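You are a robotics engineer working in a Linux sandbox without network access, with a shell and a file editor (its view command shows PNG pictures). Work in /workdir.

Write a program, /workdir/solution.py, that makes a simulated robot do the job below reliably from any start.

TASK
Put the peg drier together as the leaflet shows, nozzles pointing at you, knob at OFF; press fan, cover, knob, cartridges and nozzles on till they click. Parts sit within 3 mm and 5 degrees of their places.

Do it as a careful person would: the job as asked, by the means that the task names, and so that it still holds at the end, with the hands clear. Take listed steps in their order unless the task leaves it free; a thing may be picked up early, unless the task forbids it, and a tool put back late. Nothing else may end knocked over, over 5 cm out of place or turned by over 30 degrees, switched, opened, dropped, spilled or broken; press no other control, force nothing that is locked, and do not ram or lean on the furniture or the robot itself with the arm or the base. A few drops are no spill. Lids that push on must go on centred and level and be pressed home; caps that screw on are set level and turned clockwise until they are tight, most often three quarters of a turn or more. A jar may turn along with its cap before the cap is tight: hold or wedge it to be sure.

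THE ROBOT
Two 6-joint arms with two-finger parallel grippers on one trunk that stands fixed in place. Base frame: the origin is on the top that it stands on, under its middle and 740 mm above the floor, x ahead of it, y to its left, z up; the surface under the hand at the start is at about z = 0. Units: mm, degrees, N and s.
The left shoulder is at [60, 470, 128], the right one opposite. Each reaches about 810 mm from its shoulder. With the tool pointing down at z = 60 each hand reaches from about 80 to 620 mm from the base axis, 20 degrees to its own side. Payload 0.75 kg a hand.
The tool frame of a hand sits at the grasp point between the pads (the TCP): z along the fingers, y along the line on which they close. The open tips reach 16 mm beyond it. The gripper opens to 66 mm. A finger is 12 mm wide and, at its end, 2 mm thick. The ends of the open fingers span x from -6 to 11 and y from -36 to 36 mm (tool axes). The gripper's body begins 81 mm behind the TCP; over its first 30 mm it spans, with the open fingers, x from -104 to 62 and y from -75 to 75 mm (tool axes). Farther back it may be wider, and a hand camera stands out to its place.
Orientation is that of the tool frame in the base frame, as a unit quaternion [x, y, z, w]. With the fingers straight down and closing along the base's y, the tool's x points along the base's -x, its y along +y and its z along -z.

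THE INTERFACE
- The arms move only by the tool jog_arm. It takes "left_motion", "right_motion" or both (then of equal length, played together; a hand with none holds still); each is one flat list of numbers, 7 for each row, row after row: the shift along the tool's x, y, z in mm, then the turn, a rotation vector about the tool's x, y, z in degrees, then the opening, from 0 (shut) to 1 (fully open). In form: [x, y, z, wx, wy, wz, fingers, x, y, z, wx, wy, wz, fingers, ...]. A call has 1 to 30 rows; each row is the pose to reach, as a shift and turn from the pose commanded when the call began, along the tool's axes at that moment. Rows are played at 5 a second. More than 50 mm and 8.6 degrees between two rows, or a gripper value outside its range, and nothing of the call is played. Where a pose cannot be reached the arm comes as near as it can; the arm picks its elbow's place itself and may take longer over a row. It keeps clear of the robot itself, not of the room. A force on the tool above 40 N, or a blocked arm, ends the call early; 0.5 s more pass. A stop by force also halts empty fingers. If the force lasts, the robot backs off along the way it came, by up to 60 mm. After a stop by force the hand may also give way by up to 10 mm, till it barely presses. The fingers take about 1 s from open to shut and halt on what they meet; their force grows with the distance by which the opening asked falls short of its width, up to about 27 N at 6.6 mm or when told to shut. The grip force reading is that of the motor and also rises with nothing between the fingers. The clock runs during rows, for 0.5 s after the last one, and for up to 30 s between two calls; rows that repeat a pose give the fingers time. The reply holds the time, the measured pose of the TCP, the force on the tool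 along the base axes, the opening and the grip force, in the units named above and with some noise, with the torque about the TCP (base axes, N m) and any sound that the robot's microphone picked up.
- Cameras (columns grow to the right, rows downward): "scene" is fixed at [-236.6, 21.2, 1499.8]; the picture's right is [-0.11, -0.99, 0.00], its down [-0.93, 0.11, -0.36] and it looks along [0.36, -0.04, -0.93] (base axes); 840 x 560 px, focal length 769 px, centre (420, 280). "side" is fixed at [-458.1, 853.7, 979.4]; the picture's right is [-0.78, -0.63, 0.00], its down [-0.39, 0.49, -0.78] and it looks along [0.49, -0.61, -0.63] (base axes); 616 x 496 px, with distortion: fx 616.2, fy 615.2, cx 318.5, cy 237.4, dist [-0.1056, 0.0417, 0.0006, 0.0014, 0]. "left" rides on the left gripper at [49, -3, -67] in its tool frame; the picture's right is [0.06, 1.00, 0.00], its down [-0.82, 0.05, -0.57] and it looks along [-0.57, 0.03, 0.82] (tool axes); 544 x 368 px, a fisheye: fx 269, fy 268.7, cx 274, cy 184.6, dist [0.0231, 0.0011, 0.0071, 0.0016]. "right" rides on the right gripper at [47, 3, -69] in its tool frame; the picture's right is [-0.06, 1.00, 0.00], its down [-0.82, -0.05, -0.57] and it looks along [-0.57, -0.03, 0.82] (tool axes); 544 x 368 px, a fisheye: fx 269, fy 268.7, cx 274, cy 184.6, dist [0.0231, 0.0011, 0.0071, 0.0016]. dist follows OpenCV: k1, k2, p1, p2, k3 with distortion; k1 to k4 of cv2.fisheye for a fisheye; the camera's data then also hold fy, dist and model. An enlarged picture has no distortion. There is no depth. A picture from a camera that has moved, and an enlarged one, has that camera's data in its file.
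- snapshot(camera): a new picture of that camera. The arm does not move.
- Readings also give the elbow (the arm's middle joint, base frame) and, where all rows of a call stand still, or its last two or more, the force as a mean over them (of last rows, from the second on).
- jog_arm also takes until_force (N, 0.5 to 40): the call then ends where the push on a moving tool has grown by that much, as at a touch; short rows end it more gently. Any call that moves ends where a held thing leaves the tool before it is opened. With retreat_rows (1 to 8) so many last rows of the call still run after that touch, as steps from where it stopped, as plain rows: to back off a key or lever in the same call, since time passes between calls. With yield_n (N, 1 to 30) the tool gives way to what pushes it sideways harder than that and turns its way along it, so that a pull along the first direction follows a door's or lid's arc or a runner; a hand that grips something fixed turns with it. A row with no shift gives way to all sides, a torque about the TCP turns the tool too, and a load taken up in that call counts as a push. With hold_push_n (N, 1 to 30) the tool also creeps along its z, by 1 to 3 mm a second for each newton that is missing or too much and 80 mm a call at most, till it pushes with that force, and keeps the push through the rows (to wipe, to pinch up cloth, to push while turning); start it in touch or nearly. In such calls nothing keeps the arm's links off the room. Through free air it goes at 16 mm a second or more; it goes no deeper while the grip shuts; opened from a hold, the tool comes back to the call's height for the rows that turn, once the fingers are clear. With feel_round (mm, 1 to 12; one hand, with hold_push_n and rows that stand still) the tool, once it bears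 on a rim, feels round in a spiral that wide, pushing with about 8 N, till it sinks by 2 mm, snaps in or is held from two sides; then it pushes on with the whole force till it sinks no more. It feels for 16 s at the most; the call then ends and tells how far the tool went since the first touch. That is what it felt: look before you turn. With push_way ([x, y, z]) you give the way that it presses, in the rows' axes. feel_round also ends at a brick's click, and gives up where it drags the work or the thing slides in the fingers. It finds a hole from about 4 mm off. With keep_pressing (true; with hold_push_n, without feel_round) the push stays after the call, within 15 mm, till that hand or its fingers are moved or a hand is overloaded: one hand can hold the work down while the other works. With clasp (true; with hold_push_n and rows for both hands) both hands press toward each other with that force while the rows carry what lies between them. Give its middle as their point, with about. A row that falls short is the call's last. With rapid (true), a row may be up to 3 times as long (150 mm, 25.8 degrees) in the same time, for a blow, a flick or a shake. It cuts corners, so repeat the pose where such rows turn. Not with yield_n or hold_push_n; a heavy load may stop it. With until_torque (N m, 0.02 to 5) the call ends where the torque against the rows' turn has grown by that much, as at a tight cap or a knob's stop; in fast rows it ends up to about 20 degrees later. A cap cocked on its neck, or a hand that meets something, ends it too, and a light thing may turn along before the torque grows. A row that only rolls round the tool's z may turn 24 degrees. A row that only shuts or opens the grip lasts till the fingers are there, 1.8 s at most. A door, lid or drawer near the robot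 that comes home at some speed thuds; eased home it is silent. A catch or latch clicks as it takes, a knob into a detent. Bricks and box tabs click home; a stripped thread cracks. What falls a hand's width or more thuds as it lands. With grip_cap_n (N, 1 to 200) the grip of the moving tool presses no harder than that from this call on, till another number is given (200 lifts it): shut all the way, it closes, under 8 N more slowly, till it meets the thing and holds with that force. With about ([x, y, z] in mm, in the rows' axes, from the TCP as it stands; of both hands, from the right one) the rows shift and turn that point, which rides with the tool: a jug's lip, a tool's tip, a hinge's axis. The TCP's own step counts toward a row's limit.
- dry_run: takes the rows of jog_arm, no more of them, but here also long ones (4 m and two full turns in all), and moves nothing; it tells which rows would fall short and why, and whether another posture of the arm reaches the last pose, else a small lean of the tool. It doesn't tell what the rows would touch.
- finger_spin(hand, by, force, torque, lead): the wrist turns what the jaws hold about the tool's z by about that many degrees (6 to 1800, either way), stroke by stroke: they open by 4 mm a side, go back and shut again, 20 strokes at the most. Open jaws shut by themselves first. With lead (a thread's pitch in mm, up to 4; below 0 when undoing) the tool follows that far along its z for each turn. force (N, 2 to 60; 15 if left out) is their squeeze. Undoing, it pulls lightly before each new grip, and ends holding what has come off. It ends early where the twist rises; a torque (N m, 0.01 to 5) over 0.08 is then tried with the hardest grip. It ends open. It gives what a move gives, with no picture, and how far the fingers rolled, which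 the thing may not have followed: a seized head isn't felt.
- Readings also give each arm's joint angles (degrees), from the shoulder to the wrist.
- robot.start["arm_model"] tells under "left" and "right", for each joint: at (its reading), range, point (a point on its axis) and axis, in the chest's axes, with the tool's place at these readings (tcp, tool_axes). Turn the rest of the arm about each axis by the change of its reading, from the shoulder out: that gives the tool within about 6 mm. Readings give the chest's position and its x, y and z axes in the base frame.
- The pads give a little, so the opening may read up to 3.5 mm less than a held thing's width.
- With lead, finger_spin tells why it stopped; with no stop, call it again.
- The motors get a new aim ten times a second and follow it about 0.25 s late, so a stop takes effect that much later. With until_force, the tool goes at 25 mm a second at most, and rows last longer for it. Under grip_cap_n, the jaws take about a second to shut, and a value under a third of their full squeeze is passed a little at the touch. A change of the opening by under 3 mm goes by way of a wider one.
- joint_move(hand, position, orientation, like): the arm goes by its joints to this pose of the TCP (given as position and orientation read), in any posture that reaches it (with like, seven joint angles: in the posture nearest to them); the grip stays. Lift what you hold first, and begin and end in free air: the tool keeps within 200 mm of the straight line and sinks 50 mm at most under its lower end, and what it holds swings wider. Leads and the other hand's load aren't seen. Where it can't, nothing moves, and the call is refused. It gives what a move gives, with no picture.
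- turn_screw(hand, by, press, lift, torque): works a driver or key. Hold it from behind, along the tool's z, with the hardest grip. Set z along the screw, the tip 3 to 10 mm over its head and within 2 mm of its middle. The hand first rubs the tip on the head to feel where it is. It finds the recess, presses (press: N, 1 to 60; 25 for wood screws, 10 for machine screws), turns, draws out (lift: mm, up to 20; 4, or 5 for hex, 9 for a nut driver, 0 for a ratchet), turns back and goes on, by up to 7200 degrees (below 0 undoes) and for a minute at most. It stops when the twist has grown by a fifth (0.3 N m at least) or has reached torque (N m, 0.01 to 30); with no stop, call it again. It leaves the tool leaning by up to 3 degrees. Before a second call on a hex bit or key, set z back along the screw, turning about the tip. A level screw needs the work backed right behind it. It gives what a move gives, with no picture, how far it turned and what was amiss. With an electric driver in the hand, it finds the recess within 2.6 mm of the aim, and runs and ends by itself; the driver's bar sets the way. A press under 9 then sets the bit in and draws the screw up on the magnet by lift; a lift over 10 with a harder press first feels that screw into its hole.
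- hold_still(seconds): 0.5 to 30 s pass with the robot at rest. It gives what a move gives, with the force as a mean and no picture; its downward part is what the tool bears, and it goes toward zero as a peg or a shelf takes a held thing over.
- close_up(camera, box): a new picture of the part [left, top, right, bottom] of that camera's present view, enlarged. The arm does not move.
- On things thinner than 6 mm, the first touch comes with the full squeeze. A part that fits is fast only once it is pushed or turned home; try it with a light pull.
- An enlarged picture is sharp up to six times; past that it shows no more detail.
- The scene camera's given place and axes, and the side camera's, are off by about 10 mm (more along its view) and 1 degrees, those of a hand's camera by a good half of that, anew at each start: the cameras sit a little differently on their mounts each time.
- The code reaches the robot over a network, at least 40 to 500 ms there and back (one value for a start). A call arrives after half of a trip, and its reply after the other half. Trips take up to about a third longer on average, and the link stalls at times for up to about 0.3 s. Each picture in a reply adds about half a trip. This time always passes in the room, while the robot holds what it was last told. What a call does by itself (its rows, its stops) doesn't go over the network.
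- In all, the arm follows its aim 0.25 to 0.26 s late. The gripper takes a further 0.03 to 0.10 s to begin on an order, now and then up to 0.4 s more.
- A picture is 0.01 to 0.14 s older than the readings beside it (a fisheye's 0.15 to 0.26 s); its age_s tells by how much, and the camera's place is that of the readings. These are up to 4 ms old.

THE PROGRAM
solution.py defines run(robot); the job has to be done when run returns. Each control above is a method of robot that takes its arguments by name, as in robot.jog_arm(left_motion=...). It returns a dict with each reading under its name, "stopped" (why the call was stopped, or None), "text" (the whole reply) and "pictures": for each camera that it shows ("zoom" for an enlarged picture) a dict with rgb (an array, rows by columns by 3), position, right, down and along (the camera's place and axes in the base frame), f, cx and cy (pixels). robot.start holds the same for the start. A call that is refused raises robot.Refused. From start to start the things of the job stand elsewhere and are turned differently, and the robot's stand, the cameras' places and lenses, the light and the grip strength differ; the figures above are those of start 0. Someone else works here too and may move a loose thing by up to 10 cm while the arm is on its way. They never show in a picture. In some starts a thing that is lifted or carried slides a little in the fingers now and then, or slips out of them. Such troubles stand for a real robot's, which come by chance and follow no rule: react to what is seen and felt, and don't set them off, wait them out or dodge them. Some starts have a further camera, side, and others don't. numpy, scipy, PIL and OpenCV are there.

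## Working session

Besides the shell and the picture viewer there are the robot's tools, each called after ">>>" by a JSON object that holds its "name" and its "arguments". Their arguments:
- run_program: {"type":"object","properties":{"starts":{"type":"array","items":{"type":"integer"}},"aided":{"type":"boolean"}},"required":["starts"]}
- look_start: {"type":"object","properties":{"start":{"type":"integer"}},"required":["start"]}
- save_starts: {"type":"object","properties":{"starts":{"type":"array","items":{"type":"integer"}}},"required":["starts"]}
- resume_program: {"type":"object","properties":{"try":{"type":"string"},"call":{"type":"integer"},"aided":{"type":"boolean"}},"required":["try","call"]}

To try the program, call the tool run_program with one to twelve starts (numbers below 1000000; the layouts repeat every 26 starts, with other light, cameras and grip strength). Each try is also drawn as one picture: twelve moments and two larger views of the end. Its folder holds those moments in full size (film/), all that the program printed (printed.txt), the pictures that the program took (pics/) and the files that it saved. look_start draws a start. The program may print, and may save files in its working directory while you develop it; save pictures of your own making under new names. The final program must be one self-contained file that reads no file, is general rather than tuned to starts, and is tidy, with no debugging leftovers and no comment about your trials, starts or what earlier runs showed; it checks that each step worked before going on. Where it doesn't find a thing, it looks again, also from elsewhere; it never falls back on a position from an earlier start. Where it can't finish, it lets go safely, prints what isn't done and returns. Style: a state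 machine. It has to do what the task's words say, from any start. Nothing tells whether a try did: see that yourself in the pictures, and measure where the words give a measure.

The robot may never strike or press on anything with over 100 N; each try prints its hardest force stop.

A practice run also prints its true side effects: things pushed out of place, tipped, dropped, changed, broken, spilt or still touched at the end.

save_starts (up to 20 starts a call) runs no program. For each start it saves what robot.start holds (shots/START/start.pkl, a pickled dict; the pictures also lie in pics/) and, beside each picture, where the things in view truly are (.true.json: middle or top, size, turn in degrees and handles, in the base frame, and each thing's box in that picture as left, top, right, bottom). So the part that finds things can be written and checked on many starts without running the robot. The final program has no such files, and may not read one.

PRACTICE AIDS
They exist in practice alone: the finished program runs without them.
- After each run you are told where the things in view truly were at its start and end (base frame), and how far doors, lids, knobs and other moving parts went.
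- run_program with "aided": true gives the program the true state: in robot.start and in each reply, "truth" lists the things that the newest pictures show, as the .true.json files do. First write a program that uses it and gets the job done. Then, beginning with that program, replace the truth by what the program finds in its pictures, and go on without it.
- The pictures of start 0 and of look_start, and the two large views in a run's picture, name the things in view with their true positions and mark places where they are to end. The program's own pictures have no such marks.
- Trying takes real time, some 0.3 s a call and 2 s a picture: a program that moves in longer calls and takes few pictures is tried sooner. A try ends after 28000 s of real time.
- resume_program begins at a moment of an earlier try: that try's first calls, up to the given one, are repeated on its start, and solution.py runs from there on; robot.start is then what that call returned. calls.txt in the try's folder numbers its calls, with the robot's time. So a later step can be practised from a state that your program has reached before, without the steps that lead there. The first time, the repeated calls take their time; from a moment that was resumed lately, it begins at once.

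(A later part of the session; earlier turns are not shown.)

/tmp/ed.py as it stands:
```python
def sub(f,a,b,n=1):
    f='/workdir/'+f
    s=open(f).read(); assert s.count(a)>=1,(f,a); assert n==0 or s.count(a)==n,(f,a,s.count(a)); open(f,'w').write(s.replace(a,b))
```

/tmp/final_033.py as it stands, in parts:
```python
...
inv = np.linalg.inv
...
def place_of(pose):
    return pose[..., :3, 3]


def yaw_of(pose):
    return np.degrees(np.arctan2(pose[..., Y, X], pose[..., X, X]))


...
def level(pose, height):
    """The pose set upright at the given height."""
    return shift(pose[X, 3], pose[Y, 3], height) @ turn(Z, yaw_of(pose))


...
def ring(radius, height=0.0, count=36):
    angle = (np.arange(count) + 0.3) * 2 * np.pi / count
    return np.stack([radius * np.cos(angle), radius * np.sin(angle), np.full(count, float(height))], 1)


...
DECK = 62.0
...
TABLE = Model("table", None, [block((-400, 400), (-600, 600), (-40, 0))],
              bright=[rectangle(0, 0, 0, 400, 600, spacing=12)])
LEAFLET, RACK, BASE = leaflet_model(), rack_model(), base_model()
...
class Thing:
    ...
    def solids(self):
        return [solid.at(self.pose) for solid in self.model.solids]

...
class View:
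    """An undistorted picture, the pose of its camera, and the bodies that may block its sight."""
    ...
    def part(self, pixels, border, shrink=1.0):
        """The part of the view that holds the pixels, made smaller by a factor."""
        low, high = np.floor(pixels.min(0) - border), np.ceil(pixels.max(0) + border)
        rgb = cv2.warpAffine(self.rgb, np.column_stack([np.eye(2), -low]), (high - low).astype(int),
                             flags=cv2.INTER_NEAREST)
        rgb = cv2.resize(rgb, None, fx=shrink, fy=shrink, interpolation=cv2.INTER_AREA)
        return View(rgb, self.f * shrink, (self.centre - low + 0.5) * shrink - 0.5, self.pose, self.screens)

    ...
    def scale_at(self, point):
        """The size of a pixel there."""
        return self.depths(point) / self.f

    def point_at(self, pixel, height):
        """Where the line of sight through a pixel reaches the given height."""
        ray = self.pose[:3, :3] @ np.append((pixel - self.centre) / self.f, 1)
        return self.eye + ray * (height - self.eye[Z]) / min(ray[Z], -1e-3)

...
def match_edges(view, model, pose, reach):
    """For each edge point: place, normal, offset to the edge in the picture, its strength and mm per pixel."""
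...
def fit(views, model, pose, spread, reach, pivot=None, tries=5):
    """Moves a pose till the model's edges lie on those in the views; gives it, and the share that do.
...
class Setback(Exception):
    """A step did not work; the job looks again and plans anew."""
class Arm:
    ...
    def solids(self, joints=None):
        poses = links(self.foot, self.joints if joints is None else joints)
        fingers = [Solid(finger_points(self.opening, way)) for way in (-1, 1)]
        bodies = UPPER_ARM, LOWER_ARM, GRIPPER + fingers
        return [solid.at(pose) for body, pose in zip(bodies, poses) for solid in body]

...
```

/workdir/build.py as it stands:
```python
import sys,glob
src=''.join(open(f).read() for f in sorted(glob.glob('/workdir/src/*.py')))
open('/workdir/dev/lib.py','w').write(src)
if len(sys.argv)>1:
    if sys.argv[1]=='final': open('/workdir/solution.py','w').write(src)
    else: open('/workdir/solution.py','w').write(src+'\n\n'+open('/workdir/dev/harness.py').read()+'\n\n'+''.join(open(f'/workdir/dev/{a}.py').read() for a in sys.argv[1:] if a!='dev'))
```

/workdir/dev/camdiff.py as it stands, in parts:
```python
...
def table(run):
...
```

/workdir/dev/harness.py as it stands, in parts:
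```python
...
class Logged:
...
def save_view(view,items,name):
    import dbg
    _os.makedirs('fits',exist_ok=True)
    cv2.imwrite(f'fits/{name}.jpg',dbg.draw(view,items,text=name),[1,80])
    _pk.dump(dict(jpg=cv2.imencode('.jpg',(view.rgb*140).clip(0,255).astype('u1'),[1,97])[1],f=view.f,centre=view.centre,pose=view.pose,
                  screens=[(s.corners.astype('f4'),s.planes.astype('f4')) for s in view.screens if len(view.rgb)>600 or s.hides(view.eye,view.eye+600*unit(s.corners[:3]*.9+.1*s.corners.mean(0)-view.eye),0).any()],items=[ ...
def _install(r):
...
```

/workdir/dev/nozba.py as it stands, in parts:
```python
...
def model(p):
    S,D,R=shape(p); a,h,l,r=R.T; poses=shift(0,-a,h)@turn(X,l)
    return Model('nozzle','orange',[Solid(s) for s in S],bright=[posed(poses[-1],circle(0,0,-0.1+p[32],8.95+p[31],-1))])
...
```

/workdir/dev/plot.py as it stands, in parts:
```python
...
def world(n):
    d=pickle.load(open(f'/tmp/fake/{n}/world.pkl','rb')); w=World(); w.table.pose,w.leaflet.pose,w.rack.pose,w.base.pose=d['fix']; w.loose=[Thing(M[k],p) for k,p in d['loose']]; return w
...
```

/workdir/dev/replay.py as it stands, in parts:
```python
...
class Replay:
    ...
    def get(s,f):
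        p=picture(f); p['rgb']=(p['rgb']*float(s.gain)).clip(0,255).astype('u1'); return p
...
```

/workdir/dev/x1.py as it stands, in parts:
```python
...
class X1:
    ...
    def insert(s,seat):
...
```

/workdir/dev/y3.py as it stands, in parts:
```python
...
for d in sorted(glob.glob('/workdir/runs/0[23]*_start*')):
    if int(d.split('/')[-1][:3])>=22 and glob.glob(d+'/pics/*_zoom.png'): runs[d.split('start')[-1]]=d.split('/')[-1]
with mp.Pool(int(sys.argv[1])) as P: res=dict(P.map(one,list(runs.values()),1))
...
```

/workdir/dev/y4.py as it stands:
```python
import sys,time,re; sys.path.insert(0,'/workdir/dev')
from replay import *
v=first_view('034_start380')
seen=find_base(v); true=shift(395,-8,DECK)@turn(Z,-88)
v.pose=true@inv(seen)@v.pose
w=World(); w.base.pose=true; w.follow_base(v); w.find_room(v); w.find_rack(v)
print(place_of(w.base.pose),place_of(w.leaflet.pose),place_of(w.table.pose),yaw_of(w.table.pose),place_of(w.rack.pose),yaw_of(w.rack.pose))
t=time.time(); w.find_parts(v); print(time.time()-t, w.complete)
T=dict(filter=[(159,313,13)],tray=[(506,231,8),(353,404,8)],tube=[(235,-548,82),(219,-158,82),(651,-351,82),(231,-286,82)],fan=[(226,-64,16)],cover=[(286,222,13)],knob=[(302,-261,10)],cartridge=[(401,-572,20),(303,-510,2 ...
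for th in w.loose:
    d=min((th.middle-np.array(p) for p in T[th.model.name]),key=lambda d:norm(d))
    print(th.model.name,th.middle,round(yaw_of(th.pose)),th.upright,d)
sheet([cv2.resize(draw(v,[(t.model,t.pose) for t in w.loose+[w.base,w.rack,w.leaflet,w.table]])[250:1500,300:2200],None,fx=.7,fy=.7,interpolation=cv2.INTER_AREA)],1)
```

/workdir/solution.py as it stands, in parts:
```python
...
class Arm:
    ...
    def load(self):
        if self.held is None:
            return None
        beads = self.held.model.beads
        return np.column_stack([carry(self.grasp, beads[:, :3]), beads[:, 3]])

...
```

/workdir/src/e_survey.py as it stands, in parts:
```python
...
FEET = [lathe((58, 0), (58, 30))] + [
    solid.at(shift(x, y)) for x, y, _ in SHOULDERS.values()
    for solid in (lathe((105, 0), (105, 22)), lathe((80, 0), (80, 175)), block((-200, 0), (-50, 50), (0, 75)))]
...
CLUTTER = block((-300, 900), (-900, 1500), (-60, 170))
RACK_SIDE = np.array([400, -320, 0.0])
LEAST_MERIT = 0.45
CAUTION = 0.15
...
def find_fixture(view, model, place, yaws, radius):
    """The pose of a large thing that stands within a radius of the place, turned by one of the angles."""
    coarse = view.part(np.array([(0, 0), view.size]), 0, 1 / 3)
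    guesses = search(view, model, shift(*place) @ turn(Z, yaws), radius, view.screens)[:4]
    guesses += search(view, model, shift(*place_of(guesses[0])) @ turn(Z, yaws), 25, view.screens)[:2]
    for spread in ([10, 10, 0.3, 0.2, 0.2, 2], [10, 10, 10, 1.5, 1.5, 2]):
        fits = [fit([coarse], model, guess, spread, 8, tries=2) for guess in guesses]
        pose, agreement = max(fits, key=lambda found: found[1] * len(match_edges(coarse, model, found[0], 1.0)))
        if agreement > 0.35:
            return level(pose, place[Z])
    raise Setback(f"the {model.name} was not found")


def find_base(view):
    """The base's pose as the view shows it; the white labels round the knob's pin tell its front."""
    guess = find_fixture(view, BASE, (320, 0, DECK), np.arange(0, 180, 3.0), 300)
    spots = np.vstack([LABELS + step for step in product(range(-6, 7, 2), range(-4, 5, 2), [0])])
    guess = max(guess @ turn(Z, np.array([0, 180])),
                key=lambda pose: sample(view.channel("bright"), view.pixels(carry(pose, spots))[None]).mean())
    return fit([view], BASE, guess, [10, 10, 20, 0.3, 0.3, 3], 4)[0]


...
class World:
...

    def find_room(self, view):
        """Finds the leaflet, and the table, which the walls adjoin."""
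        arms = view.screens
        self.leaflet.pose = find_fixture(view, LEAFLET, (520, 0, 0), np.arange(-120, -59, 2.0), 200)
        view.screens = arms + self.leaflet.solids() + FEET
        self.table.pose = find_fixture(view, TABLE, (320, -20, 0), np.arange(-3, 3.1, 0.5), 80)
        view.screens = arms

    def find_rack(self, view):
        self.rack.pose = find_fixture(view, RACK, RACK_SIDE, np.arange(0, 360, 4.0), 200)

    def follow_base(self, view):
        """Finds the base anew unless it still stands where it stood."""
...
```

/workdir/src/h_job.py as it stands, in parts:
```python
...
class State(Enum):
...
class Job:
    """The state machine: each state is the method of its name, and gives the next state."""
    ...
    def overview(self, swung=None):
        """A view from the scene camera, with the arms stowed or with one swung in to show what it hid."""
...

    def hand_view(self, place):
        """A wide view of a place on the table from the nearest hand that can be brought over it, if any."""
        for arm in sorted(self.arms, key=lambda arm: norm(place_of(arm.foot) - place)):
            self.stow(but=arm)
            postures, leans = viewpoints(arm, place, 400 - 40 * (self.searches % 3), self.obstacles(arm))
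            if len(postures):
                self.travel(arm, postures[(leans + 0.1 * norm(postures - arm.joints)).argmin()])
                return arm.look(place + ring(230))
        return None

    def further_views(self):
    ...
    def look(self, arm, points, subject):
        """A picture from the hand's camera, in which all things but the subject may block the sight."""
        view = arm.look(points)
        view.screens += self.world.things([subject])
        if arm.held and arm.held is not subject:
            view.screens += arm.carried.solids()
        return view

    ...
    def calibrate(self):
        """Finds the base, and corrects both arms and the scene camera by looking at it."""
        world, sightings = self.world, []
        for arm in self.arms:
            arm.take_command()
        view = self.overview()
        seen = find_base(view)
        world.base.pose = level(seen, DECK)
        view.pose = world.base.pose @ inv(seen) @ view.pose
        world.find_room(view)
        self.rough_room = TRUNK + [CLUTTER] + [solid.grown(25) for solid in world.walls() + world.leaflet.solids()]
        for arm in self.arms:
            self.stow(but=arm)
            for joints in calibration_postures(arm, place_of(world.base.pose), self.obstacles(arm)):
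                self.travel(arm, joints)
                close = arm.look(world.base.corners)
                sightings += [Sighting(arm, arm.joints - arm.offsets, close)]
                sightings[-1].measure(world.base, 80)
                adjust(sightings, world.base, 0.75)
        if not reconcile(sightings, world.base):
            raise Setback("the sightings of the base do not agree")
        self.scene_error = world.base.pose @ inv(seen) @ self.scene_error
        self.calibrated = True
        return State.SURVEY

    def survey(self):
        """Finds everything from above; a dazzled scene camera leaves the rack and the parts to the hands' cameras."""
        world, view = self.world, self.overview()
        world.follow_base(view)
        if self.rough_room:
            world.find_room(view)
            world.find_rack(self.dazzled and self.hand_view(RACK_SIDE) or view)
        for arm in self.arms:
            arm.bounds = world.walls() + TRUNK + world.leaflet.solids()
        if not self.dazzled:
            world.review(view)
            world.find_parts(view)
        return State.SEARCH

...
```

```bash
cd /workdir && grep -n "def viewpoints" -A32 solution.py; cat dev/harness.py; cat dev/lint.py
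```

```text
1380:def viewpoints(arm, target, distance, solids, room=25):
1381-    """Clear postures from which the hand's camera sees the target, above the fingers, at that distance."""
1382-    lean, heading, spin = np.array([(0, 0, spin) for spin in range(0, 360, 30)]
1383-                                   + list(product((16, 32, 45), range(0, 360, 45), range(0, 360, 30)))).T
1384-    sights = shift(*target) @ turn(Z, heading) @ turn(Y, 180 + lean) @ turn(Z, spin) @ shift(z=-distance)
1385-    joints = arm.solve(sights @ inv(arm.camera @ turn(X, 12)))
1386-    good = slack(joints) > 5
1387-    if good.any():
1388-        good[good] = arm.gaps(joints[good], solids, load=arm.load()) > room
1389-    return joints[good], lean[good]
1390-
1391-
1392-class Planner:
1393-    """Chooses which arm takes which part where, and how the base is turned."""
1394-
1395-    def __init__(self, world, arms):
1396-        self.world, self.arms = world, arms
1397-        self.failures = []
1398-
1399-    def costs(self, arm, hold, pose, solids, lift=40.0, among=True):
1400-        """For each grasp of a part at this pose, how awkward it is to reach, leave and lift from there."""
1401-        tools = pose @ hold.grasps
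1402-        stations = [tools, tools @ shift(z=-25), tools @ shift(z=-hold.back), shift(z=lift) @ tools]
1403-        joints = arm.solve(np.stack(stations, 2))
1404-        costs = strain(joints).max(2)
1405-        costs[(np.ptp(joints, axis=2).max(-1) > 60) | ~np.asarray(among)] = np.inf
1406-        possible = np.isfinite(costs)
1407-        if possible.any():
1408-            gaps = arm.gaps(joints[possible], solids, hold.opening, limit=16).min(1)
1409-            costs[possible] += np.where(gaps > 1.5, 16 / gaps.clip(1) - 1, np.inf)
1410-        for tool in (tool for failed, tool in self.failures if failed is arm):
1411-            apart = motion_of(inv(tool) @ tools.reshape(-1, 4, 4)).reshape(*costs.shape, 6)
1412-            costs += 6 * np.exp(-(norm(apart) / 40) ** 2)
# ===== development harness (not part of the final program)
import sys as _sys, pickle as _pk, time as _time, os as _os, traceback as _tb
_sys.path.insert(0,'/workdir/dev')
np.set_printoptions(linewidth=200,suppress=True,precision=1)
class Logged:
    def __init__(s,robot): s._r=robot; s.start=robot.start; s.Refused=robot.Refused; s.n=0; s.last=robot.start; s.truth=robot.start.get('truth'); s.f=open('texts.txt','w'); s.t=0; s.pic=None
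    def __getattr__(s,name):
        def call(**k):
            r=getattr(s._r,name)(**k); s.n+=1
            if 'left_position' in r: s.last=r; s.t=r['time_s']
            if r.get('truth'): s.truth=r['truth']
            e=extra(r); s.pending=(s.n,name,k,{a:b for a,b in r.items() if a not in('pictures','text')},e); s.dump()
            s.f.write(f"#{s.n} {name} {({a:(b if not a.endswith('_motion') else (len(b)//7,b[-7:])) for a,b in k.items()})}\n"+e+'\n'); s.f.flush()
            if name=='jog_arm' and ('heard' in e or r['stopped'] or 'reach' in e): note('   !',' | '.join(x for x in e.split(' | ')[1:] if not x.startswith('stops so'))[:200])
            return r
        return call
    def dump(s):
        n,name,k,r,e=s.pending; job=globals().get('JOB'); arms=getattr(job,'arms',[])
        row=dict(n=n,name=name,args=k,reply=r,extra=e,state=getattr(job,'state',None),goal=getattr(job,'goal',None),base=job.world.base.pose if hasattr(job,'world') else None,
                 arms={a.side:dict(aim=a.aim,cal=(a.offsets,a.mount,a.foot),held=a.held and a.held.model.name,grasp=a.grasp) for a in arms})
        with open('calls.pkl','ab') as f: _pk.dump(row,f)
def extra(r): return ' | '.join(l for l in r['text'].split('\n') if l and not l.startswith(('left_','right_','chest','left joints','right joints','truth')))
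_log=None
def note(*a):
    global _log
    _log=_log or open('log.txt','w'); print(*a,file=_log,flush=True)
NAMES={'peg drier base':BASE,'air filter':FILTER,'drip tray':TRAY,'riser tube':TUBE,'fan wheel':FAN,'filter cover':COVER,'timer knob':KNOB,'scent cartridge':CARTRIDGE,'air nozzle':NOZZLE}
def save_view(view,items,name):
    import dbg
    _os.makedirs('fits',exist_ok=True)
    cv2.imwrite(f'fits/{name}.jpg',dbg.draw(view,items,text=name),[1,80])
    _pk.dump(dict(jpg=cv2.imencode('.jpg',(view.rgb*140).clip(0,255).astype('u1'),[1,97])[1],f=view.f,centre=view.centre,pose=view.pose,
                  screens=[(s.corners.astype('f4'),s.planes.astype('f4')) for s in view.screens if len(view.rgb)>600 or s.hides(view.eye,view.eye+600*unit(s.corners[:3]*.9+.1*s.corners.mean(0)-view.eye),0).any()],items=[(m.name,p) for m,p in items]),open(f'fits/{name}.pkl','wb'))
def _install(r):
    g=globals(); fit0=fit; play0=Arm.play; inner=[0]
    def fit1(views,model,pose,spread,reach,pivot=None,tries=5):
        out=fit0(views,model,pose,spread,reach,pivot,tries); caller=_sys._getframe(1)
        while caller.f_code.co_name=='<genexpr>' or caller.f_code.co_name=='best_of': caller=caller.f_back
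        who=caller.f_code.co_name
        if who=='fit_held' and tries==1: return out
        if who in ('sight','measure_held','measure_base','line_up','check','calibrate','examine','inspect','fit_held','measure_seat','measure','confirm'):
            inner[0]+=1; name=f'{r.n:04d}_{who}_{model.name}'; pv=shift(*carry(pose,[model.middle])[0]) if pivot is None else pivot
            if who!='confirm' or out[1]>.4: note(f'    fit {name} a={out[1]:.2f}',motion_of(inv(pv)@out[0]@inv(pose)@pv))
            v=views[-1]
            if out[1]>=getattr(v,'best',{}).get(name,0): v.best={**getattr(v,'best',{}),name:out[1]}; save_view(v,[(model,out[0])],name)
        return out
    g['fit']=fit1
    find0=World.find_parts
    def find1(w,view):
        find0(w,view); save_view(view,[(t.model,t.pose) for t in w.loose+[w.base]],f'{r.n:04d}_survey')
        note('    missing',[m.name for m in HOLDS for _ in range(w.missing(m))],'base',place_of(w.base.pose),yaw_of(w.base.pose).round(1))
    World.find_parts=find1
    def traced(name):
        f0=getattr(Arm,name)
        def f(arm,goal,point,*a,**k):
            try: return f0(arm,goal,point,*a,**k)
            finally: note(f'      {name}{a or ""} #{r.n} miss',arm.miss(goal,point),'rot',motion_of(inv(goal)@arm.tool)[3:],*(['h',JOB.height().round(1),'off',JOB.offset()] if arm.held and JOB.state in ('enter','press') else []),'F',np.array(r.last[arm.side+'_ft_force']).round(0))
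        setattr(Arm,name,f)
    traced('ease'); traced('press')
    peek0=Job.peek
    def peek1(job,arm,seat):
        q,sh=peek0(job,arm,seat); note('    peek',place_of(arm.tool_at(q))-place_of(job.tool_for(seat.entry+30)),f'shown {sh:.2f} q3 {q[2]:.0f}'); return q,sh
    Job.peek=peek1
    touch0=Job.touch_down; lower0=Arm.lower; hs=[]
    def lower1(arm,d):
        lower0(arm,d); hs.append(JOB.height())
    def touch1(job,arm,h):
        hs[:]=[job.height()]; o=job.offset(); n=r.n
        try: touch0(job,arm,h)
        finally: note(f'      touch({h}) #{n}-{r.n}',np.array(hs),'off',o,job.offset(),'F',np.array(r.last[arm.side+'_ft_force']).round(0))
    Arm.lower=lower1; Job.touch_down=touch1
    def state(name):
        f0=getattr(Job,name)
        def f(job):
            global JOB
            JOB=job; job.state=name; c=_time.process_time(); note(f'{name.upper()} #{r.n} t={r.t:.0f}')
            try: return f0(job)
            except (Setback,r.Refused) as e: note('  SETBACK',e,f'#{r.n}'); raise
            finally:
                m=job.move
                if name=='plan' and m.arm: h=m.hold; note('  ==',m.arm.side,m.thing.model.name,m.thing.middle.round(0),f'tilt {tilt_of(m.thing.pose):.0f} lean {h.leans[m.choice[0],0]} head {HEADINGS[m.choice[1]]} cost {m.cost:.1f}','seat' if m.seat else 'drag' if m.dragged else 'table',place_of(m.goal),f'cpu {_time.process_time()-c:.1f}')
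                if name=='pick': note('    opening',m.arm.opening)
                if name in ('check','set_down','calibrate','survey') and r.truth:
                    P=job.world.base.pose if name in ('calibrate','survey') else job.goal; model=BASE if name in ('calibrate','survey') else m.thing.model
                    tb=[t for t in r.truth if NAMES.get(t['name']) is BASE]
                    for t in r.truth:
                        d=np.array(t['centre'])-carry(P,[model.middle])[0]
                        if NAMES.get(t['name']) is model and norm(d[:2])<40: note('    truth-goal',d,'yaw',wrap(t['yaw']-yaw_of(P)).round(1),'tilt',t['tilt'])
        setattr(Job,name,f)
    for s in State:
        if s is not State.DONE: state(s.name.lower())
def run(robot):
    import builtins; said=[]
    def quiet(*a,**k):
        if 'file' in k: return builtins.print(*a,**k)
        said.append(' '.join(map(str,a)))
    globals()['print']=quiet
    r=Logged(robot); _install(r); job=Job(r)
    try: job.run()
    except Exception: builtins.print(_tb.format_exc()[-900:]); note(_tb.format_exc())
    builtins.print(said[-1][:200] if said else '',f'calls {r.n} t={r.t:.0f} cpu={_time.process_time():.0f} setbacks {job.setbacks}')
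import ast,re,sys
src=open('/workdir/dev/lib.py').read(); t=ast.parse(src)
names=set()
for n in ast.walk(t):
    if isinstance(n,(ast.FunctionDef,ast.ClassDef)): names.add(n.name)
    if isinstance(n,(ast.Import,ast.ImportFrom)): names|={(a.asname or a.name) for a in n.names}
    if isinstance(n,ast.Name) and isinstance(n.ctx,ast.Store): names.add(n.id)
    if isinstance(n,ast.Attribute) and isinstance(n.ctx,ast.Store): names.add(n.attr)
    if isinstance(n,ast.arg): names.add(n.arg)
for n in sorted(names):
    if len(re.findall(r'\b%s\b'%n,src))<2 and not n.startswith('__'): print('unused',n)
for f in ast.walk(t):
    if isinstance(f,ast.FunctionDef):
        st={n.id for n in ast.walk(f) if isinstance(n,ast.Name) and isinstance(n.ctx,ast.Store)}|{a.arg for a in f.args.args}
        ld={n.id for n in ast.walk(f) if isinstance(n,ast.Name) and isinstance(n.ctx,ast.Load)}
        for n in st-ld-{'_','self'}: print('unused local',f.name,n)
for i,l in enumerate(src.split('\n')):
    if len(l)>120: print(i+1,len(l),l.strip()[:150])
print(len(src.split('\n')),'lines')
```

```bash
cd /workdir && python - <<'E'
import sys; sys.path.insert(0,'/workdir/dev')
from ed import sub
f='src/e_survey.py'
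sub(f,'''RACK_SIDE = np.array([400, -320, 0.0])
''','''BASE_AREA, LEAFLET_AREA, RACK_AREA = np.array([(320, 0, DECK), (520, 0, 0), (400, -320, 0)], float)
''')
sub(f,'''    coarse = view.part(np.array([(0, 0), view.size]), 0, 1 / 3)
''','''    shrink = min(1.0, view.scale_at(view.point_at(view.size / 2, 0)) / 2.4)
    coarse = view.part(np.array([(0, 0), view.size]), 0, shrink)
''')
sub(f,'''    for spread in ([10, 10, 0.3, 0.2, 0.2, 2], [10, 10, 10, 1.5, 1.5, 2]):
        fits = [fit([coarse], model, guess, spread, 8, tries=2) for guess in guesses]
        pose, agreement = max(fits, key=lambda found: found[1] * len(match_edges(coarse, model, found[0], 1.0)))
        if agreement > 0.35:
''','''    for spread, tries, least in (([10, 10, 0.3, 0.2, 0.2, 2], 2, 0.35), ([20, 20, 20, 4, 4, 4], 6, 0.5)):
        fits = [fit([coarse], model, guess, spread, 8, tries=tries) for guess in guesses]
        pose, agreement = max(fits, key=lambda found: found[1] * len(match_edges(coarse, model, found[0], 1.0)))
        if agreement > least:
''')
sub(f,'find_fixture(view, BASE, (320, 0, DECK), ','find_fixture(view, BASE, BASE_AREA, ')
sub(f,'''    def find_room(self, view):
        """Finds the leaflet, and the table, which the walls adjoin."""
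        arms = view.screens
        self.leaflet.pose = find_fixture(view, LEAFLET, (520, 0, 0), np.arange(-120, -59, 2.0), 200)
        view.screens = arms + self.leaflet.solids() + FEET
        self.table.pose = find_fixture(view, TABLE, (320, -20, 0), np.arange(-3, 3.1, 0.5), 80)
        view.screens = arms
''','''    def find_leaflet(self, view):
        self.leaflet.pose = find_fixture(view, LEAFLET, LEAFLET_AREA, np.arange(-120, -59, 2.0), 200)

    def find_table(self, view):
        screened = View(view.rgb, view.f, view.centre, view.pose, view.screens + self.leaflet.solids() + FEET)
        self.table.pose = find_fixture(screened, TABLE, (320, -20, 0), np.arange(-3, 3.1, 0.5), 80)
''')
sub(f,'RACK, RACK_SIDE,','RACK, RACK_AREA,')
f='src/h_job.py'
sub(f,'''    def hand_view(self, place):
''','''    def hand_view(self, place, radius=230):
''')
sub(f,'''                return arm.look(place + ring(230))
        return None
''','''                return arm.look(place + ring(radius))
        return None

    def seek(self, find, view, place):
        """Finds a fixture in the view or else in a hand's view of a place; gives the find and the view that had it."""
        try:
            return find(view), view
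        except Setback:
            if not (view := self.hand_view(place, 400)):
                raise
        return find(view), view

    def find_room(self, view):
        """Finds the leaflet, and the table, which the walls adjoin."""
        self.seek(self.world.find_leaflet, view, LEAFLET_AREA)
        self.seek(self.world.find_table, view, RACK_AREA)
''')
sub(f,'''        view = self.overview()
        seen = find_base(view)
        world.base.pose = level(seen, DECK)
        view.pose = world.base.pose @ inv(seen) @ view.pose
        world.find_room(view)
''','''        above = self.overview()
        seen, view = self.seek(find_base, above, BASE_AREA)
        world.base.pose = level(seen, DECK)
        view.pose = world.base.pose @ inv(seen) @ view.pose
        self.find_room(above)
''')
sub(f,'''        self.scene_error = world.base.pose @ inv(seen) @ self.scene_error
        self.calibrated = True
''','''        if view is above:
            self.scene_error = world.base.pose @ inv(seen) @ self.scene_error
        self.calibrated, self.dazzled = True, self.dazzled or view is not above
''')
sub(f,'''        world.follow_base(view)
        if self.rough_room:
            world.find_room(view)
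            world.find_rack(self.dazzled and self.hand_view(RACK_SIDE) or view)
''','''        self.seek(world.follow_base, view, place_of(world.base.pose))
        if self.rough_room:
            self.find_room(view)
            self.seek(world.find_rack, self.dazzled and self.hand_view(RACK_AREA) or view, RACK_AREA)
''')
E
cat > dev/blind.py <<'E'
# experiment: the scene view is ignored for all fixtures; stops after the first survey
def run(robot):
    g=globals(); fx0=find_fixture; r=Logged(robot); _install(r); n=[0]; said=[]
    def fx(view,model,*a):
        n[0]+=1; scene=view.size[0]>1000
        if not scene: save_view(view,[],f'{r.n:04d}_raw_{model.name}')
        try: p=fx0(view,model,*a)
        except Setback: said.append(f'{model.name} {"scene" if scene else "hand"} FAILED'); raise
        ag=fit([view],model,p,[10,10,.3,.2,.2,2],3,tries=1)[1]
        said.append(f'{model.name} {"scene" if scene else "hand"} {p[0,3]:.0f} {p[1,3]:.0f} {yaw_of(p):.0f} a{ag:.2f}')
        if scene: raise Setback('blinded')
        save_view(view,[(model,p)],f'{r.n:04d}_fixture_{model.name}')
        return p
    g['find_fixture']=fx
    Job.search=lambda job: State.DONE
    g['MOST_SETBACKS']=3
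    job=Job(r)
    try: job.run()
    except Exception: print(_tb.format_exc()[-900:])
    print('; '.join(said))
E
python build.py blind && python dev/lint.py
```

```text
unused approach
unused calibrate
unused check
unused correct
unused examine
unused give_up
unused inspect
unused line_up
unused look_in
unused pick
unused plan
unused survey
unused turn_base
2315 lines
```

>>> {"name": "run_program", "arguments": {"starts": [380,13,382,384,378,335], "aided": true}}

```text
start 380: the program ran to its end; ended at 225 s after 99 calls; force stops 0; side effects: none; picture: runs/035_start380/film.png
truly, at the start (base frame, mm): peg drier base middle [395.0, -8.0, 38.0], turned -88.0 degrees; air filter middle [159.0, 313.0, 13.0], turned 142.0 degrees; drip tray middle [506.0, 231.0, 8.0], turned 90.0 degrees; drip tray middle [353.0, 404.0, 8.0], turned -156.0 degrees; riser tube middle [235.0, -548.0, 82.0], turned 37.0 degrees; riser tube middle [219.0, -158.0, 82.0], turned -179.0 degrees; riser tube middle [651.0, -351.0, 82.0], turned -151.0 degrees; riser tube middle [231.0, -286.0, 82.0], turned -21.0 degrees; fan wheel middle [226.0, -64.0, 16.0], turned -18.0 degrees; filter cover middle [286.0, 222.0, 13.0], turned -49.0 degrees; timer knob middle [302.0, -261.0, 10.0], turned -41.0 degrees; scent cartridge middle [401.0, -572.0, 20.0], turned -117.0 degrees; scent cartridge middle [303.0, -510.0, 20.0], turned 61.0 degrees; air nozzle middle [370.0, -277.0, 51.0], turned -78.0 degrees; air nozzle middle [370.0, -332.0, 51.0], turned -105.0 degrees; air nozzle middle [370.0, -396.0, 51.0], turned -82.0 degrees
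truly, at the end (base frame, mm): peg drier base middle [395.0, -8.0, 38.0], turned -88.0 degrees; air filter middle [159.0, 313.0, 13.0], turned 142.0 degrees; drip tray middle [506.0, 231.0, 8.0], turned 90.0 degrees; drip tray middle [353.0, 404.0, 8.0], turned -156.0 degrees; riser tube middle [235.0, -548.0, 82.0], turned 37.0 degrees; riser tube middle [219.0, -158.0, 82.0], turned -179.0 degrees; riser tube middle [651.0, -351.0, 82.0], turned -151.0 degrees; riser tube middle [231.0, -286.0, 82.0], turned -21.0 degrees; fan wheel middle [226.0, -64.0, 16.0], turned -18.0 degrees; filter cover middle [286.0, 222.0, 13.0], turned -49.0 degrees; timer knob middle [302.0, -261.0, 10.0], turned -41.0 degrees; scent cartridge middle [401.0, -572.0, 20.0], turned -117.0 degrees; scent cartridge middle [303.0, -510.0, 20.0], turned 61.0 degrees; air nozzle middle [370.0, -277.0, 51.0], turned -78.0 degrees; air nozzle middle [370.0, -332.0, 51.0], turned -105.0 degrees; air nozzle middle [370.0, -396.0, 51.0], turned -82.0 degrees
base scene 366 -32 93 a0.28; base hand 400 -29 91 a0.43; leaflet scene 519 -87 -87 a0.38; leaflet hand 534 -85 -92 a0.50; table scene 299 -60 1 a0.34; table hand 366 -18 -1 a0.75; base scene 366 -32 93 a0.28; leaflet scene 519 -87 -87 a0.38; leaflet hand 516 -69 -89 a0.84; table scene 299 -60 1 a0.32; table hand 342 -44 -0 a1.00; rack hand 417 -365 -90 a0.82

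start 13: the program ran to its end; ended at 225 s after 100 calls; force stops 0; side effects: none; picture: runs/035_start13/film.png
truly, at the start (base frame, mm): peg drier base middle [345.0, 34.0, 38.0], turned -88.0 degrees; air filter middle [225.0, 516.0, 13.0], turned -72.0 degrees; drip tray middle [363.0, 270.0, 8.0], turned -88.0 degrees; drip tray middle [462.0, 411.0, 8.0], turned -88.0 degrees; riser tube middle [231.0, -322.0, 82.0], turned 43.0 degrees; riser tube middle [422.0, -248.0, 90.0], turned -90.0 degrees; riser tube middle [328.0, -527.0, 82.0], turned 128.0 degrees; riser tube middle [508.0, -365.0, 82.0], turned 34.0 degrees; fan wheel middle [169.0, 18.0, 16.0], turned -171.0 degrees; filter cover middle [155.0, 173.0, 13.0], turned -8.0 degrees; timer knob middle [37.0, -127.0, 10.0], turned 142.0 degrees; scent cartridge middle [253.0, -226.0, 20.0], turned 52.0 degrees; scent cartridge middle [88.0, -324.0, 20.0], turned 88.0 degrees; air nozzle middle [327.0, -191.0, 51.0], turned -78.0 degrees; air nozzle middle [318.0, -253.0, 51.0], turned 76.0 degrees; air nozzle middle [328.0, -310.0, 51.0], turned -82.0 degrees
truly, at the end (base frame, mm): peg drier base middle [345.0, 34.0, 38.0], turned -88.0 degrees; air filter middle [225.0, 516.0, 13.0], turned -72.0 degrees; drip tray middle [363.0, 270.0, 8.0], turned -88.0 degrees; drip tray middle [462.0, 411.0, 8.0], turned -88.0 degrees; riser tube middle [231.0, -322.0, 82.0], turned 43.0 degrees; riser tube middle [422.0, -248.0, 90.0], turned -90.0 degrees; riser tube middle [328.0, -527.0, 82.0], turned 128.0 degrees; riser tube middle [508.0, -365.0, 82.0], turned 34.0 degrees; fan wheel middle [169.0, 18.0, 16.0], turned -171.0 degrees; filter cover middle [155.0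, 173.0, 13.0], turned -8.0 degrees; timer knob middle [37.0, -127.0, 10.0], turned 142.0 degrees; scent cartridge middle [253.0, -226.0, 20.0], turned 52.0 degrees; scent cartridge middle [88.0, -324.0, 20.0], turned 88.0 degrees; air nozzle middle [327.0, -191.0, 51.0], turned -78.0 degrees; air nozzle middle [318.0, -253.0, 51.0], turned 76.0 degrees; air nozzle middle [328.0, -310.0, 51.0], turned -82.0 degrees
base scene 338 55 92 a0.83; base hand 323 -10 87 a0.45; leaflet scene 475 26 -89 a0.81; leaflet hand 481 -76 -92 a0.53; table scene 290 29 -0 a0.62; table hand 322 21 -0 a0.78; base scene 339 55 92 a0.83; leaflet scene 475 26 -89 a0.81; leaflet hand 474 10 -89 a0.79; table scene 290 36 -0 a0.56; table hand 288 14 0 a1.00; rack hand 377 -272 -89 a0.64

start 382: the program ran to its end; ended at 195 s after 105 calls; force stops 0; side effects: none; picture: runs/035_start382/film.png
truly, at the start (base frame, mm): peg drier base middle [390.0, 31.0, 38.0], turned 103.0 degrees; air filter middle [545.0, 387.0, 13.0], turned 161.0 degrees; drip tray middle [92.0, 194.0, 8.0], turned -56.0 degrees; drip tray middle [363.0, 342.0, 8.0], turned -12.0 degrees; riser tube middle [562.0, -353.0, 82.0], turned 2.0 degrees; riser tube middle [492.0, -168.0, 48.0], turned 164.0 degrees; riser tube middle [581.0, -457.0, 82.0], turned -102.0 degrees; riser tube middle [188.0, -367.0, 82.0], turned -142.0 degrees; fan wheel middle [217.0, 401.0, 16.0], turned -166.0 degrees; filter cover middle [214.0, 33.0, 13.0], turned -178.0 degrees; timer knob middle [232.0, -225.0, 10.0], turned 127.0 degrees; scent cartridge middle [186.0, -148.0, 20.0], turned 10.0 degrees; scent cartridge middle [541.0, -549.0, 20.0], turned 74.0 degrees; air nozzle middle [240.0, -258.0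, 15.0], turned -30.0 degrees; air nozzle middle [285.0, -353.0, 43.0], turned 94.0 degrees; air nozzle middle [370.0, -396.0, 51.0], turned -82.0 degrees
truly, at the end (base frame, mm): peg drier base middle [390.0, 31.0, 38.0], turned 103.0 degrees; air filter middle [545.0, 387.0, 13.0], turned 161.0 degrees; drip tray middle [92.0, 194.0, 8.0], turned -56.0 degrees; drip tray middle [363.0, 342.0, 8.0], turned -12.0 degrees; riser tube middle [562.0, -353.0, 82.0], turned 2.0 degrees; riser tube middle [492.0, -168.0, 48.0], turned 164.0 degrees; riser tube middle [581.0, -457.0, 82.0], turned -102.0 degrees; riser tube middle [188.0, -367.0, 82.0], turned -142.0 degrees; fan wheel middle [217.0, 401.0, 16.0], turned -166.0 degrees; filter cover middle [214.0, 33.0, 13.0], turned -178.0 degrees; timer knob middle [232.0, -225.0, 10.0], turned 127.0 degrees; scent cartridge middle [186.0, -148.0, 20.0], turned 10.0 degrees; scent cartridge middle [541.0, -549.0, 20.0], turned 74.0 degrees; air nozzle middle [240.0, -258.0, 15.0], turned -30.0 degrees; air nozzle middle [285.0, -353.0, 43.0], turned 94.0 degrees; air nozzle middle [370.0, -396.0, 51.0], turned -82.0 degrees
base scene 395 16 103 a0.79; base hand 373 49 101 a0.37; leaflet scene 541 -4 -89 a0.92; leaflet hand 519 25 -90 a0.65; table scene 353 -62 0 a0.64; table hand 379 -60 -0 a0.71; base scene 395 16 103 a0.79; leaflet scene 541 -4 -89 a0.91; leaflet hand 542 6 -90 a0.86; table scene 353 -62 0 a0.64; table hand 347 -45 -0 a1.00; rack hand 423 -367 -91 a0.83

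start 384: the program ran to its end; ended at 208 s after 101 calls; force stops 0; side effects: none; picture: runs/035_start384/film.png
truly, at the start (base frame, mm): peg drier base middle [328.0, -65.0, 38.0], turned -178.0 degrees; air filter middle [288.0, 223.0, 13.0], turned 62.0 degrees; drip tray middle [372.0, 108.0, 8.0], turned 99.0 degrees; drip tray middle [322.0, 376.0, 8.0], turned -44.0 degrees; riser tube middle [237.0, -223.0, 82.0], turned 82.0 degrees; riser tube middle [680.0, -379.0, 82.0], turned 137.0 degrees; riser tube middle [65.0, -295.0, 82.0], turned -50.0 degrees; riser tube middle [401.0, -448.0, 90.0], turned 144.0 degrees; fan wheel middle [196.0, 135.0, 16.0], turned 27.0 degrees; filter cover middle [142.0, 249.0, 13.0], turned -172.0 degrees; timer knob middle [85.0, -142.0, 10.0], turned -58.0 degrees; scent cartridge middle [325.0, -476.0, 20.0], turned 150.0 degrees; scent cartridge middle [178.0, -401.0, 20.0], turned -39.0 degrees; air nozzle middle [383.0, -261.0, 51.0], turned 74.0 degrees; air nozzle middle [184.0, -338.0, 43.0], turned 134.0 degrees; air nozzle middle [319.0, -404.0, 43.0], turned -4.0 degrees
truly, at the end (base frame, mm): peg drier base middle [328.0, -65.0, 38.0], turned -178.0 degrees; air filter middle [288.0, 223.0, 13.0], turned 62.0 degrees; drip tray middle [372.0, 108.0, 8.0], turned 99.0 degrees; drip tray middle [322.0, 376.0, 8.0], turned -44.0 degrees; riser tube middle [237.0, -223.0, 82.0], turned 82.0 degrees; riser tube middle [680.0, -379.0, 82.0], turned 137.0 degrees; riser tube middle [65.0, -295.0, 82.0], turned -50.0 degrees; riser tube middle [401.0, -448.0, 90.0], turned 144.0 degrees; fan wheel middle [196.0, 135.0, 16.0], turned 27.0 degrees; filter cover middle [142.0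, 249.0, 13.0], turned -172.0 degrees; timer knob middle [85.0, -142.0, 10.0], turned -58.0 degrees; scent cartridge middle [325.0, -476.0, 20.0], turned 150.0 degrees; scent cartridge middle [178.0, -401.0, 20.0], turned -39.0 degrees; air nozzle middle [383.0, -261.0, 51.0], turned 74.0 degrees; air nozzle middle [184.0, -338.0, 43.0], turned 134.0 degrees; air nozzle middle [319.0, -404.0, 43.0], turned -4.0 degrees
base scene 337 -54 3 a0.81; base hand 331 -61 4 a0.64; leaflet scene 552 -8 -91 a0.78; leaflet hand 546 -23 -90 a0.75; table scene 357 -25 1 a0.55; table hand 344 -65 -1 a0.78; base scene 337 -54 3 a0.81; leaflet scene 552 -8 -91 a0.79; leaflet hand 546 -21 -92 a0.89; table scene 357 -25 1 a0.55; table hand 347 -42 -0 a0.92; rack hand 440 -333 -91 a0.80

start 378: the program ran to its end; ended at 182 s after 101 calls; force stops 0; side effects: none; picture: runs/035_start378/film.png
truly, at the start (base frame, mm): peg drier base middle [196.0, -26.0, 38.0], turned -99.0 degrees; air filter middle [229.0, 244.0, 13.0], turned -6.0 degrees; drip tray middle [394.0, 122.0, 8.0], turned -27.0 degrees; drip tray middle [574.0, 320.0, 8.0], turned 84.0 degrees; riser tube middle [570.0, -359.0, 82.0], turned 0.0 degrees; riser tube middle [49.0, -336.0, 82.0], turned 108.0 degrees; riser tube middle [567.0, -452.0, 82.0], turned -172.0 degrees; riser tube middle [442.0, -170.0, 82.0], turned -14.0 degrees; fan wheel middle [108.0, 350.0, 16.0], turned -178.0 degrees; filter cover middle [361.0, 388.0, 13.0], turned -129.0 degrees; timer knob middle [148.0, -234.0, 10.0], turned -178.0 degrees; scent cartridge middle [454.0, -79.0, 20.0], turned -114.0 degrees; scent cartridge middle [240.0, -499.0, 20.0], turned -178.0 degrees; air nozzle middle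 [259.0, -274.0, 43.0], turned 22.0 degrees; air nozzle middle [370.0, -332.0, 51.0], turned -105.0 degrees; air nozzle middle [370.0, -396.0, 51.0], turned -82.0 degrees
truly, at the end (base frame, mm): peg drier base middle [196.0, -26.0, 38.0], turned -99.0 degrees; air filter middle [229.0, 244.0, 13.0], turned -6.0 degrees; drip tray middle [394.0, 122.0, 8.0], turned -27.0 degrees; drip tray middle [574.0, 320.0, 8.0], turned 84.0 degrees; riser tube middle [570.0, -359.0, 82.0], turned 0.0 degrees; riser tube middle [49.0, -336.0, 82.0], turned 108.0 degrees; riser tube middle [567.0, -452.0, 82.0], turned -172.0 degrees; riser tube middle [442.0, -170.0, 82.0], turned -14.0 degrees; fan wheel middle [108.0, 350.0, 16.0], turned -178.0 degrees; filter cover middle [361.0, 388.0, 13.0], turned -129.0 degrees; timer knob middle [148.0, -234.0, 10.0], turned -178.0 degrees; scent cartridge middle [454.0, -79.0, 20.0], turned -114.0 degrees; scent cartridge middle [240.0, -499.0, 20.0], turned -178.0 degrees; air nozzle middle [259.0, -274.0, 43.0], turned 22.0 degrees; air nozzle middle [370.0, -332.0, 51.0], turned -105.0 degrees; air nozzle middle [370.0, -396.0, 51.0], turned -82.0 degrees
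base scene 188 -34 81 a0.70; base hand 202 -13 79 a0.38; leaflet scene 535 -47 -87 a0.82; leaflet hand 537 -30 -88 a0.48; table scene 337 -60 -0 a0.66; table hand 360 -59 -1 a0.94; base scene 188 -34 81 a0.70; leaflet scene 535 -47 -87 a0.82; leaflet hand 545 -40 -87 a0.93; table scene 337 -60 -0 a0.66; table hand 342 -43 0 a0.96; rack hand 422 -365 -90 a0.83

start 335: the program ran to its end; ended at 238 s after 98 calls; force stops 0; side effects: none; picture: runs/035_start335/film.png
truly, at the start (base frame, mm): peg drier base middle [359.0, -48.0, 38.0], turned -90.0 degrees; air filter middle [221.0, 377.0, 13.0], turned -175.0 degrees; drip tray middle [421.0, 176.0, 8.0], turned -91.0 degrees; drip tray middle [410.0, 425.0, 8.0], turned 3.0 degrees; riser tube middle [598.0, -426.0, 82.0], turned -178.0 degrees; riser tube middle [527.0, -365.0, 82.0], turned -61.0 degrees; riser tube middle [339.0, -567.0, 82.0], turned 148.0 degrees; riser tube middle [506.0, -558.0, 18.0], turned 40.0 degrees; fan wheel middle [266.0, 154.0, 16.0], turned -98.0 degrees; filter cover middle [159.0, 32.0, 13.0], turned -114.0 degrees; timer knob middle [106.0, -127.0, 10.0], turned 18.0 degrees; scent cartridge middle [181.0, -90.0, 20.0], turned -67.0 degrees; scent cartridge middle [172.0, -363.0, 20.0], turned -5.0 degrees; air nozzle middle [208.0, -242.0, 15.0], turned -40.0 degrees; air nozzle middle [332.0, -339.0, 51.0], turned -105.0 degrees; air nozzle middle [332.0, -403.0, 51.0], turned -82.0 degrees
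truly, at the end (base frame, mm): peg drier base middle [359.0, -48.0, 38.0], turned -90.0 degrees; air filter middle [221.0, 377.0, 13.0], turned -175.0 degrees; drip tray middle [421.0, 176.0, 8.0], turned -91.0 degrees; drip tray middle [410.0, 425.0, 8.0], turned 3.0 degrees; riser tube middle [598.0, -426.0, 82.0], turned -178.0 degrees; riser tube middle [527.0, -365.0, 82.0], turned -61.0 degrees; riser tube middle [339.0, -567.0, 82.0], turned 148.0 degrees; riser tube middle [506.0, -558.0, 18.0], turned 40.0 degrees; fan wheel middle [266.0, 154.0, 16.0], turned -98.0 degrees; filter cover middle [159.0, 32.0, 13.0], turned -114.0 degrees; timer knob middle [106.0, -127.0, 10.0], turned 18.0 degrees; scent cartridge middle [181.0, -90.0, 20.0], turned -67.0 degrees; scent cartridge middle [172.0, -363.0, 20.0], turned -5.0 degrees; air nozzle middle [208.0, -242.0, 15.0], turned -40.0 degrees; air nozzle middle [332.0, -339.0, 51.0], turned -105.0 degrees; air nozzle middle [332.0, -403.0, 51.0], turned -82.0 degrees
base scene 358 -53 88 a0.84; base hand 384 -44 90 a0.57; leaflet scene 542 -22 -92 a1.00; leaflet hand 557 -4 -90 a0.70; table scene 343 -48 -1 a0.86; table hand 318 -37 1 a0.84; leaflet scene 542 -22 -92 a1.00; leaflet hand 539 -13 -90 a0.98; table scene 343 -48 -1 a0.86; table hand 344 -43 0 a0.94; rack hand 387 -370 -89 a0.77
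```

```bash
cd /workdir && python build.py final && python dev/lint.py | tail -2 && diff /tmp/final_033.py solution.py; cp solution.py /tmp/final_036.py; md5sum solution.py
sed -i 's/w.find_room(v)/w.find_leaflet(v); w.find_table(v)/' dev/y3.py dev/y4.py && sed -i "s/int(d.split('\/')\[-1\]\[:3\])>=22/int(d.split('\/')[-1][:3]) in (31,34)/" dev/y3.py && cp /tmp/y3.pkl /tmp/y3_a.pkl && python dev/y3.py 2 && python - <<'E'
import pickle,numpy as np
np.set_printoptions(precision=2,suppress=True,linewidth=200)
a=pickle.load(open('/tmp/y3_a.pkl','rb')); b=pickle.load(open('/tmp/y3.pkl','rb'))
ks=[k for k in b if b[k] and a.get(k)]
print(len(ks), np.max([np.abs(a[k]['new']-b[k]['new'])[:,:4] for k in ks],0), np.min([b[k]['new'][:,3] for k in b if b[k]],0))
E
```

```text
unused turn_base
2315 lines
1040c1040
< RACK_SIDE = np.array([400, -320, 0.0])
---
> BASE_AREA, LEAFLET_AREA, RACK_AREA = np.array([(320, 0, DECK), (520, 0, 0), (400, -320, 0)], float)
1050c1050,1051
<     coarse = view.part(np.array([(0, 0), view.size]), 0, 1 / 3)
---
>     shrink = min(1.0, view.scale_at(view.point_at(view.size / 2, 0)) / 2.4)
>     coarse = view.part(np.array([(0, 0), view.size]), 0, shrink)
1052,1056c1053,1059
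<     fits = [fit([coarse], model, guess, [10, 10, 0.3, 0.2, 0.2, 2], 8, tries=2) for guess in guesses]
<     pose, agreement = max(fits, key=lambda found: found[1] * len(match_edges(coarse, model, found[0], 1.0)))
<     if agreement < 0.35:
<         raise Setback(f"the {model.name} was not found")
<     return level(pose, place[Z])
---
>     guesses += search(view, model, shift(*place_of(guesses[0])) @ turn(Z, yaws), 25, view.screens)[:2]
>     for spread, tries, least in (([10, 10, 0.3, 0.2, 0.2, 2], 2, 0.35), ([20, 20, 20, 4, 4, 4], 6, 0.5)):
>         fits = [fit([coarse], model, guess, spread, 8, tries=tries) for guess in guesses]
>         pose, agreement = max(fits, key=lambda found: found[1] * len(match_edges(coarse, model, found[0], 1.0)))
>         if agreement > least:
>             return level(pose, place[Z])
>     raise Setback(f"the {model.name} was not found")
1061c1064
<     guess = find_fixture(view, BASE, (320, 0, DECK), np.arange(0, 180, 3.0), 300)
---
>     guess = find_fixture(view, BASE, BASE_AREA, np.arange(0, 180, 3.0), 300)
1169,1175c1172,1177
<     def find_room(self, view):
<         """Finds the leaflet, and the table, which the walls adjoin."""
<         arms = view.screens
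<         self.leaflet.pose = find_fixture(view, LEAFLET, (520, 0, 0), np.arange(-120, -59, 2.0), 200)
<         view.screens = arms + self.leaflet.solids() + FEET
<         self.table.pose = find_fixture(view, TABLE, (320, -20, 0), np.arange(-3, 3.1, 0.5), 80)
<         view.screens = arms
---
>     def find_leaflet(self, view):
>         self.leaflet.pose = find_fixture(view, LEAFLET, LEAFLET_AREA, np.arange(-120, -59, 2.0), 200)
> 
>     def find_table(self, view):
>         screened = View(view.rgb, view.f, view.centre, view.pose, view.screens + self.leaflet.solids() + FEET)
>         self.table.pose = find_fixture(screened, TABLE, (320, -20, 0), np.arange(-3, 3.1, 0.5), 80)
1178c1180
<         self.rack.pose = find_fixture(view, RACK, RACK_SIDE, np.arange(0, 360, 4.0), 200)
---
>         self.rack.pose = find_fixture(view, RACK, RACK_AREA, np.arange(0, 360, 4.0), 200)
1793c1795
<     def hand_view(self, place):
---
>     def hand_view(self, place, radius=230):
1800c1802
<                 return arm.look(place + ring(230))
---
>                 return arm.look(place + ring(radius))
1802a1805,1818
>     def seek(self, find, view, place):
>         """Finds a fixture in the view or else in a hand's view of a place; gives the find and the view that had it."""
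>         try:
>             return find(view), view
>         except Setback:
>             if not (view := self.hand_view(place, 400)):
>                 raise
>         return find(view), view
> 
>     def find_room(self, view):
>         """Finds the leaflet, and the table, which the walls adjoin."""
>         self.seek(self.world.find_leaflet, view, LEAFLET_AREA)
>         self.seek(self.world.find_table, view, RACK_AREA)
> 
1960,1961c1976,1977
<         view = self.overview()
<         seen = find_base(view)
---
>         above = self.overview()
>         seen, view = self.seek(find_base, above, BASE_AREA)
1963c1979,1980
<         world.find_room(view)
---
>         view.pose = world.base.pose @ inv(seen) @ view.pose
>         self.find_room(above)
1975,1976c1992,1994
<         self.scene_error = world.base.pose @ inv(seen) @ self.scene_error
<         self.calibrated = True
---
>         if view is above:
>             self.scene_error = world.base.pose @ inv(seen) @ self.scene_error
>         self.calibrated, self.dazzled = True, self.dazzled or view is not above
1982c2000
<         world.follow_base(view)
---
>         self.seek(world.follow_base, view, place_of(world.base.pose))
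1984,1985c2002,2003
<             world.find_room(view)
<             world.find_rack(self.dazzled and self.hand_view(RACK_SIDE) or view)
---
>             self.find_room(view)
>             self.seek(world.find_rack, self.dazzled and self.hand_view(RACK_AREA) or view, RACK_AREA)
c7ad421ce1818547815ca6825f564e17  solution.py
15 [[0.   0.   0.   0.  ]
 [0.16 0.12 0.08 0.  ]
 [0.21 0.21 0.03 0.01]
 [0.11 0.12 0.1  0.  ]] [0.46 0.56 0.54 0.54]
```

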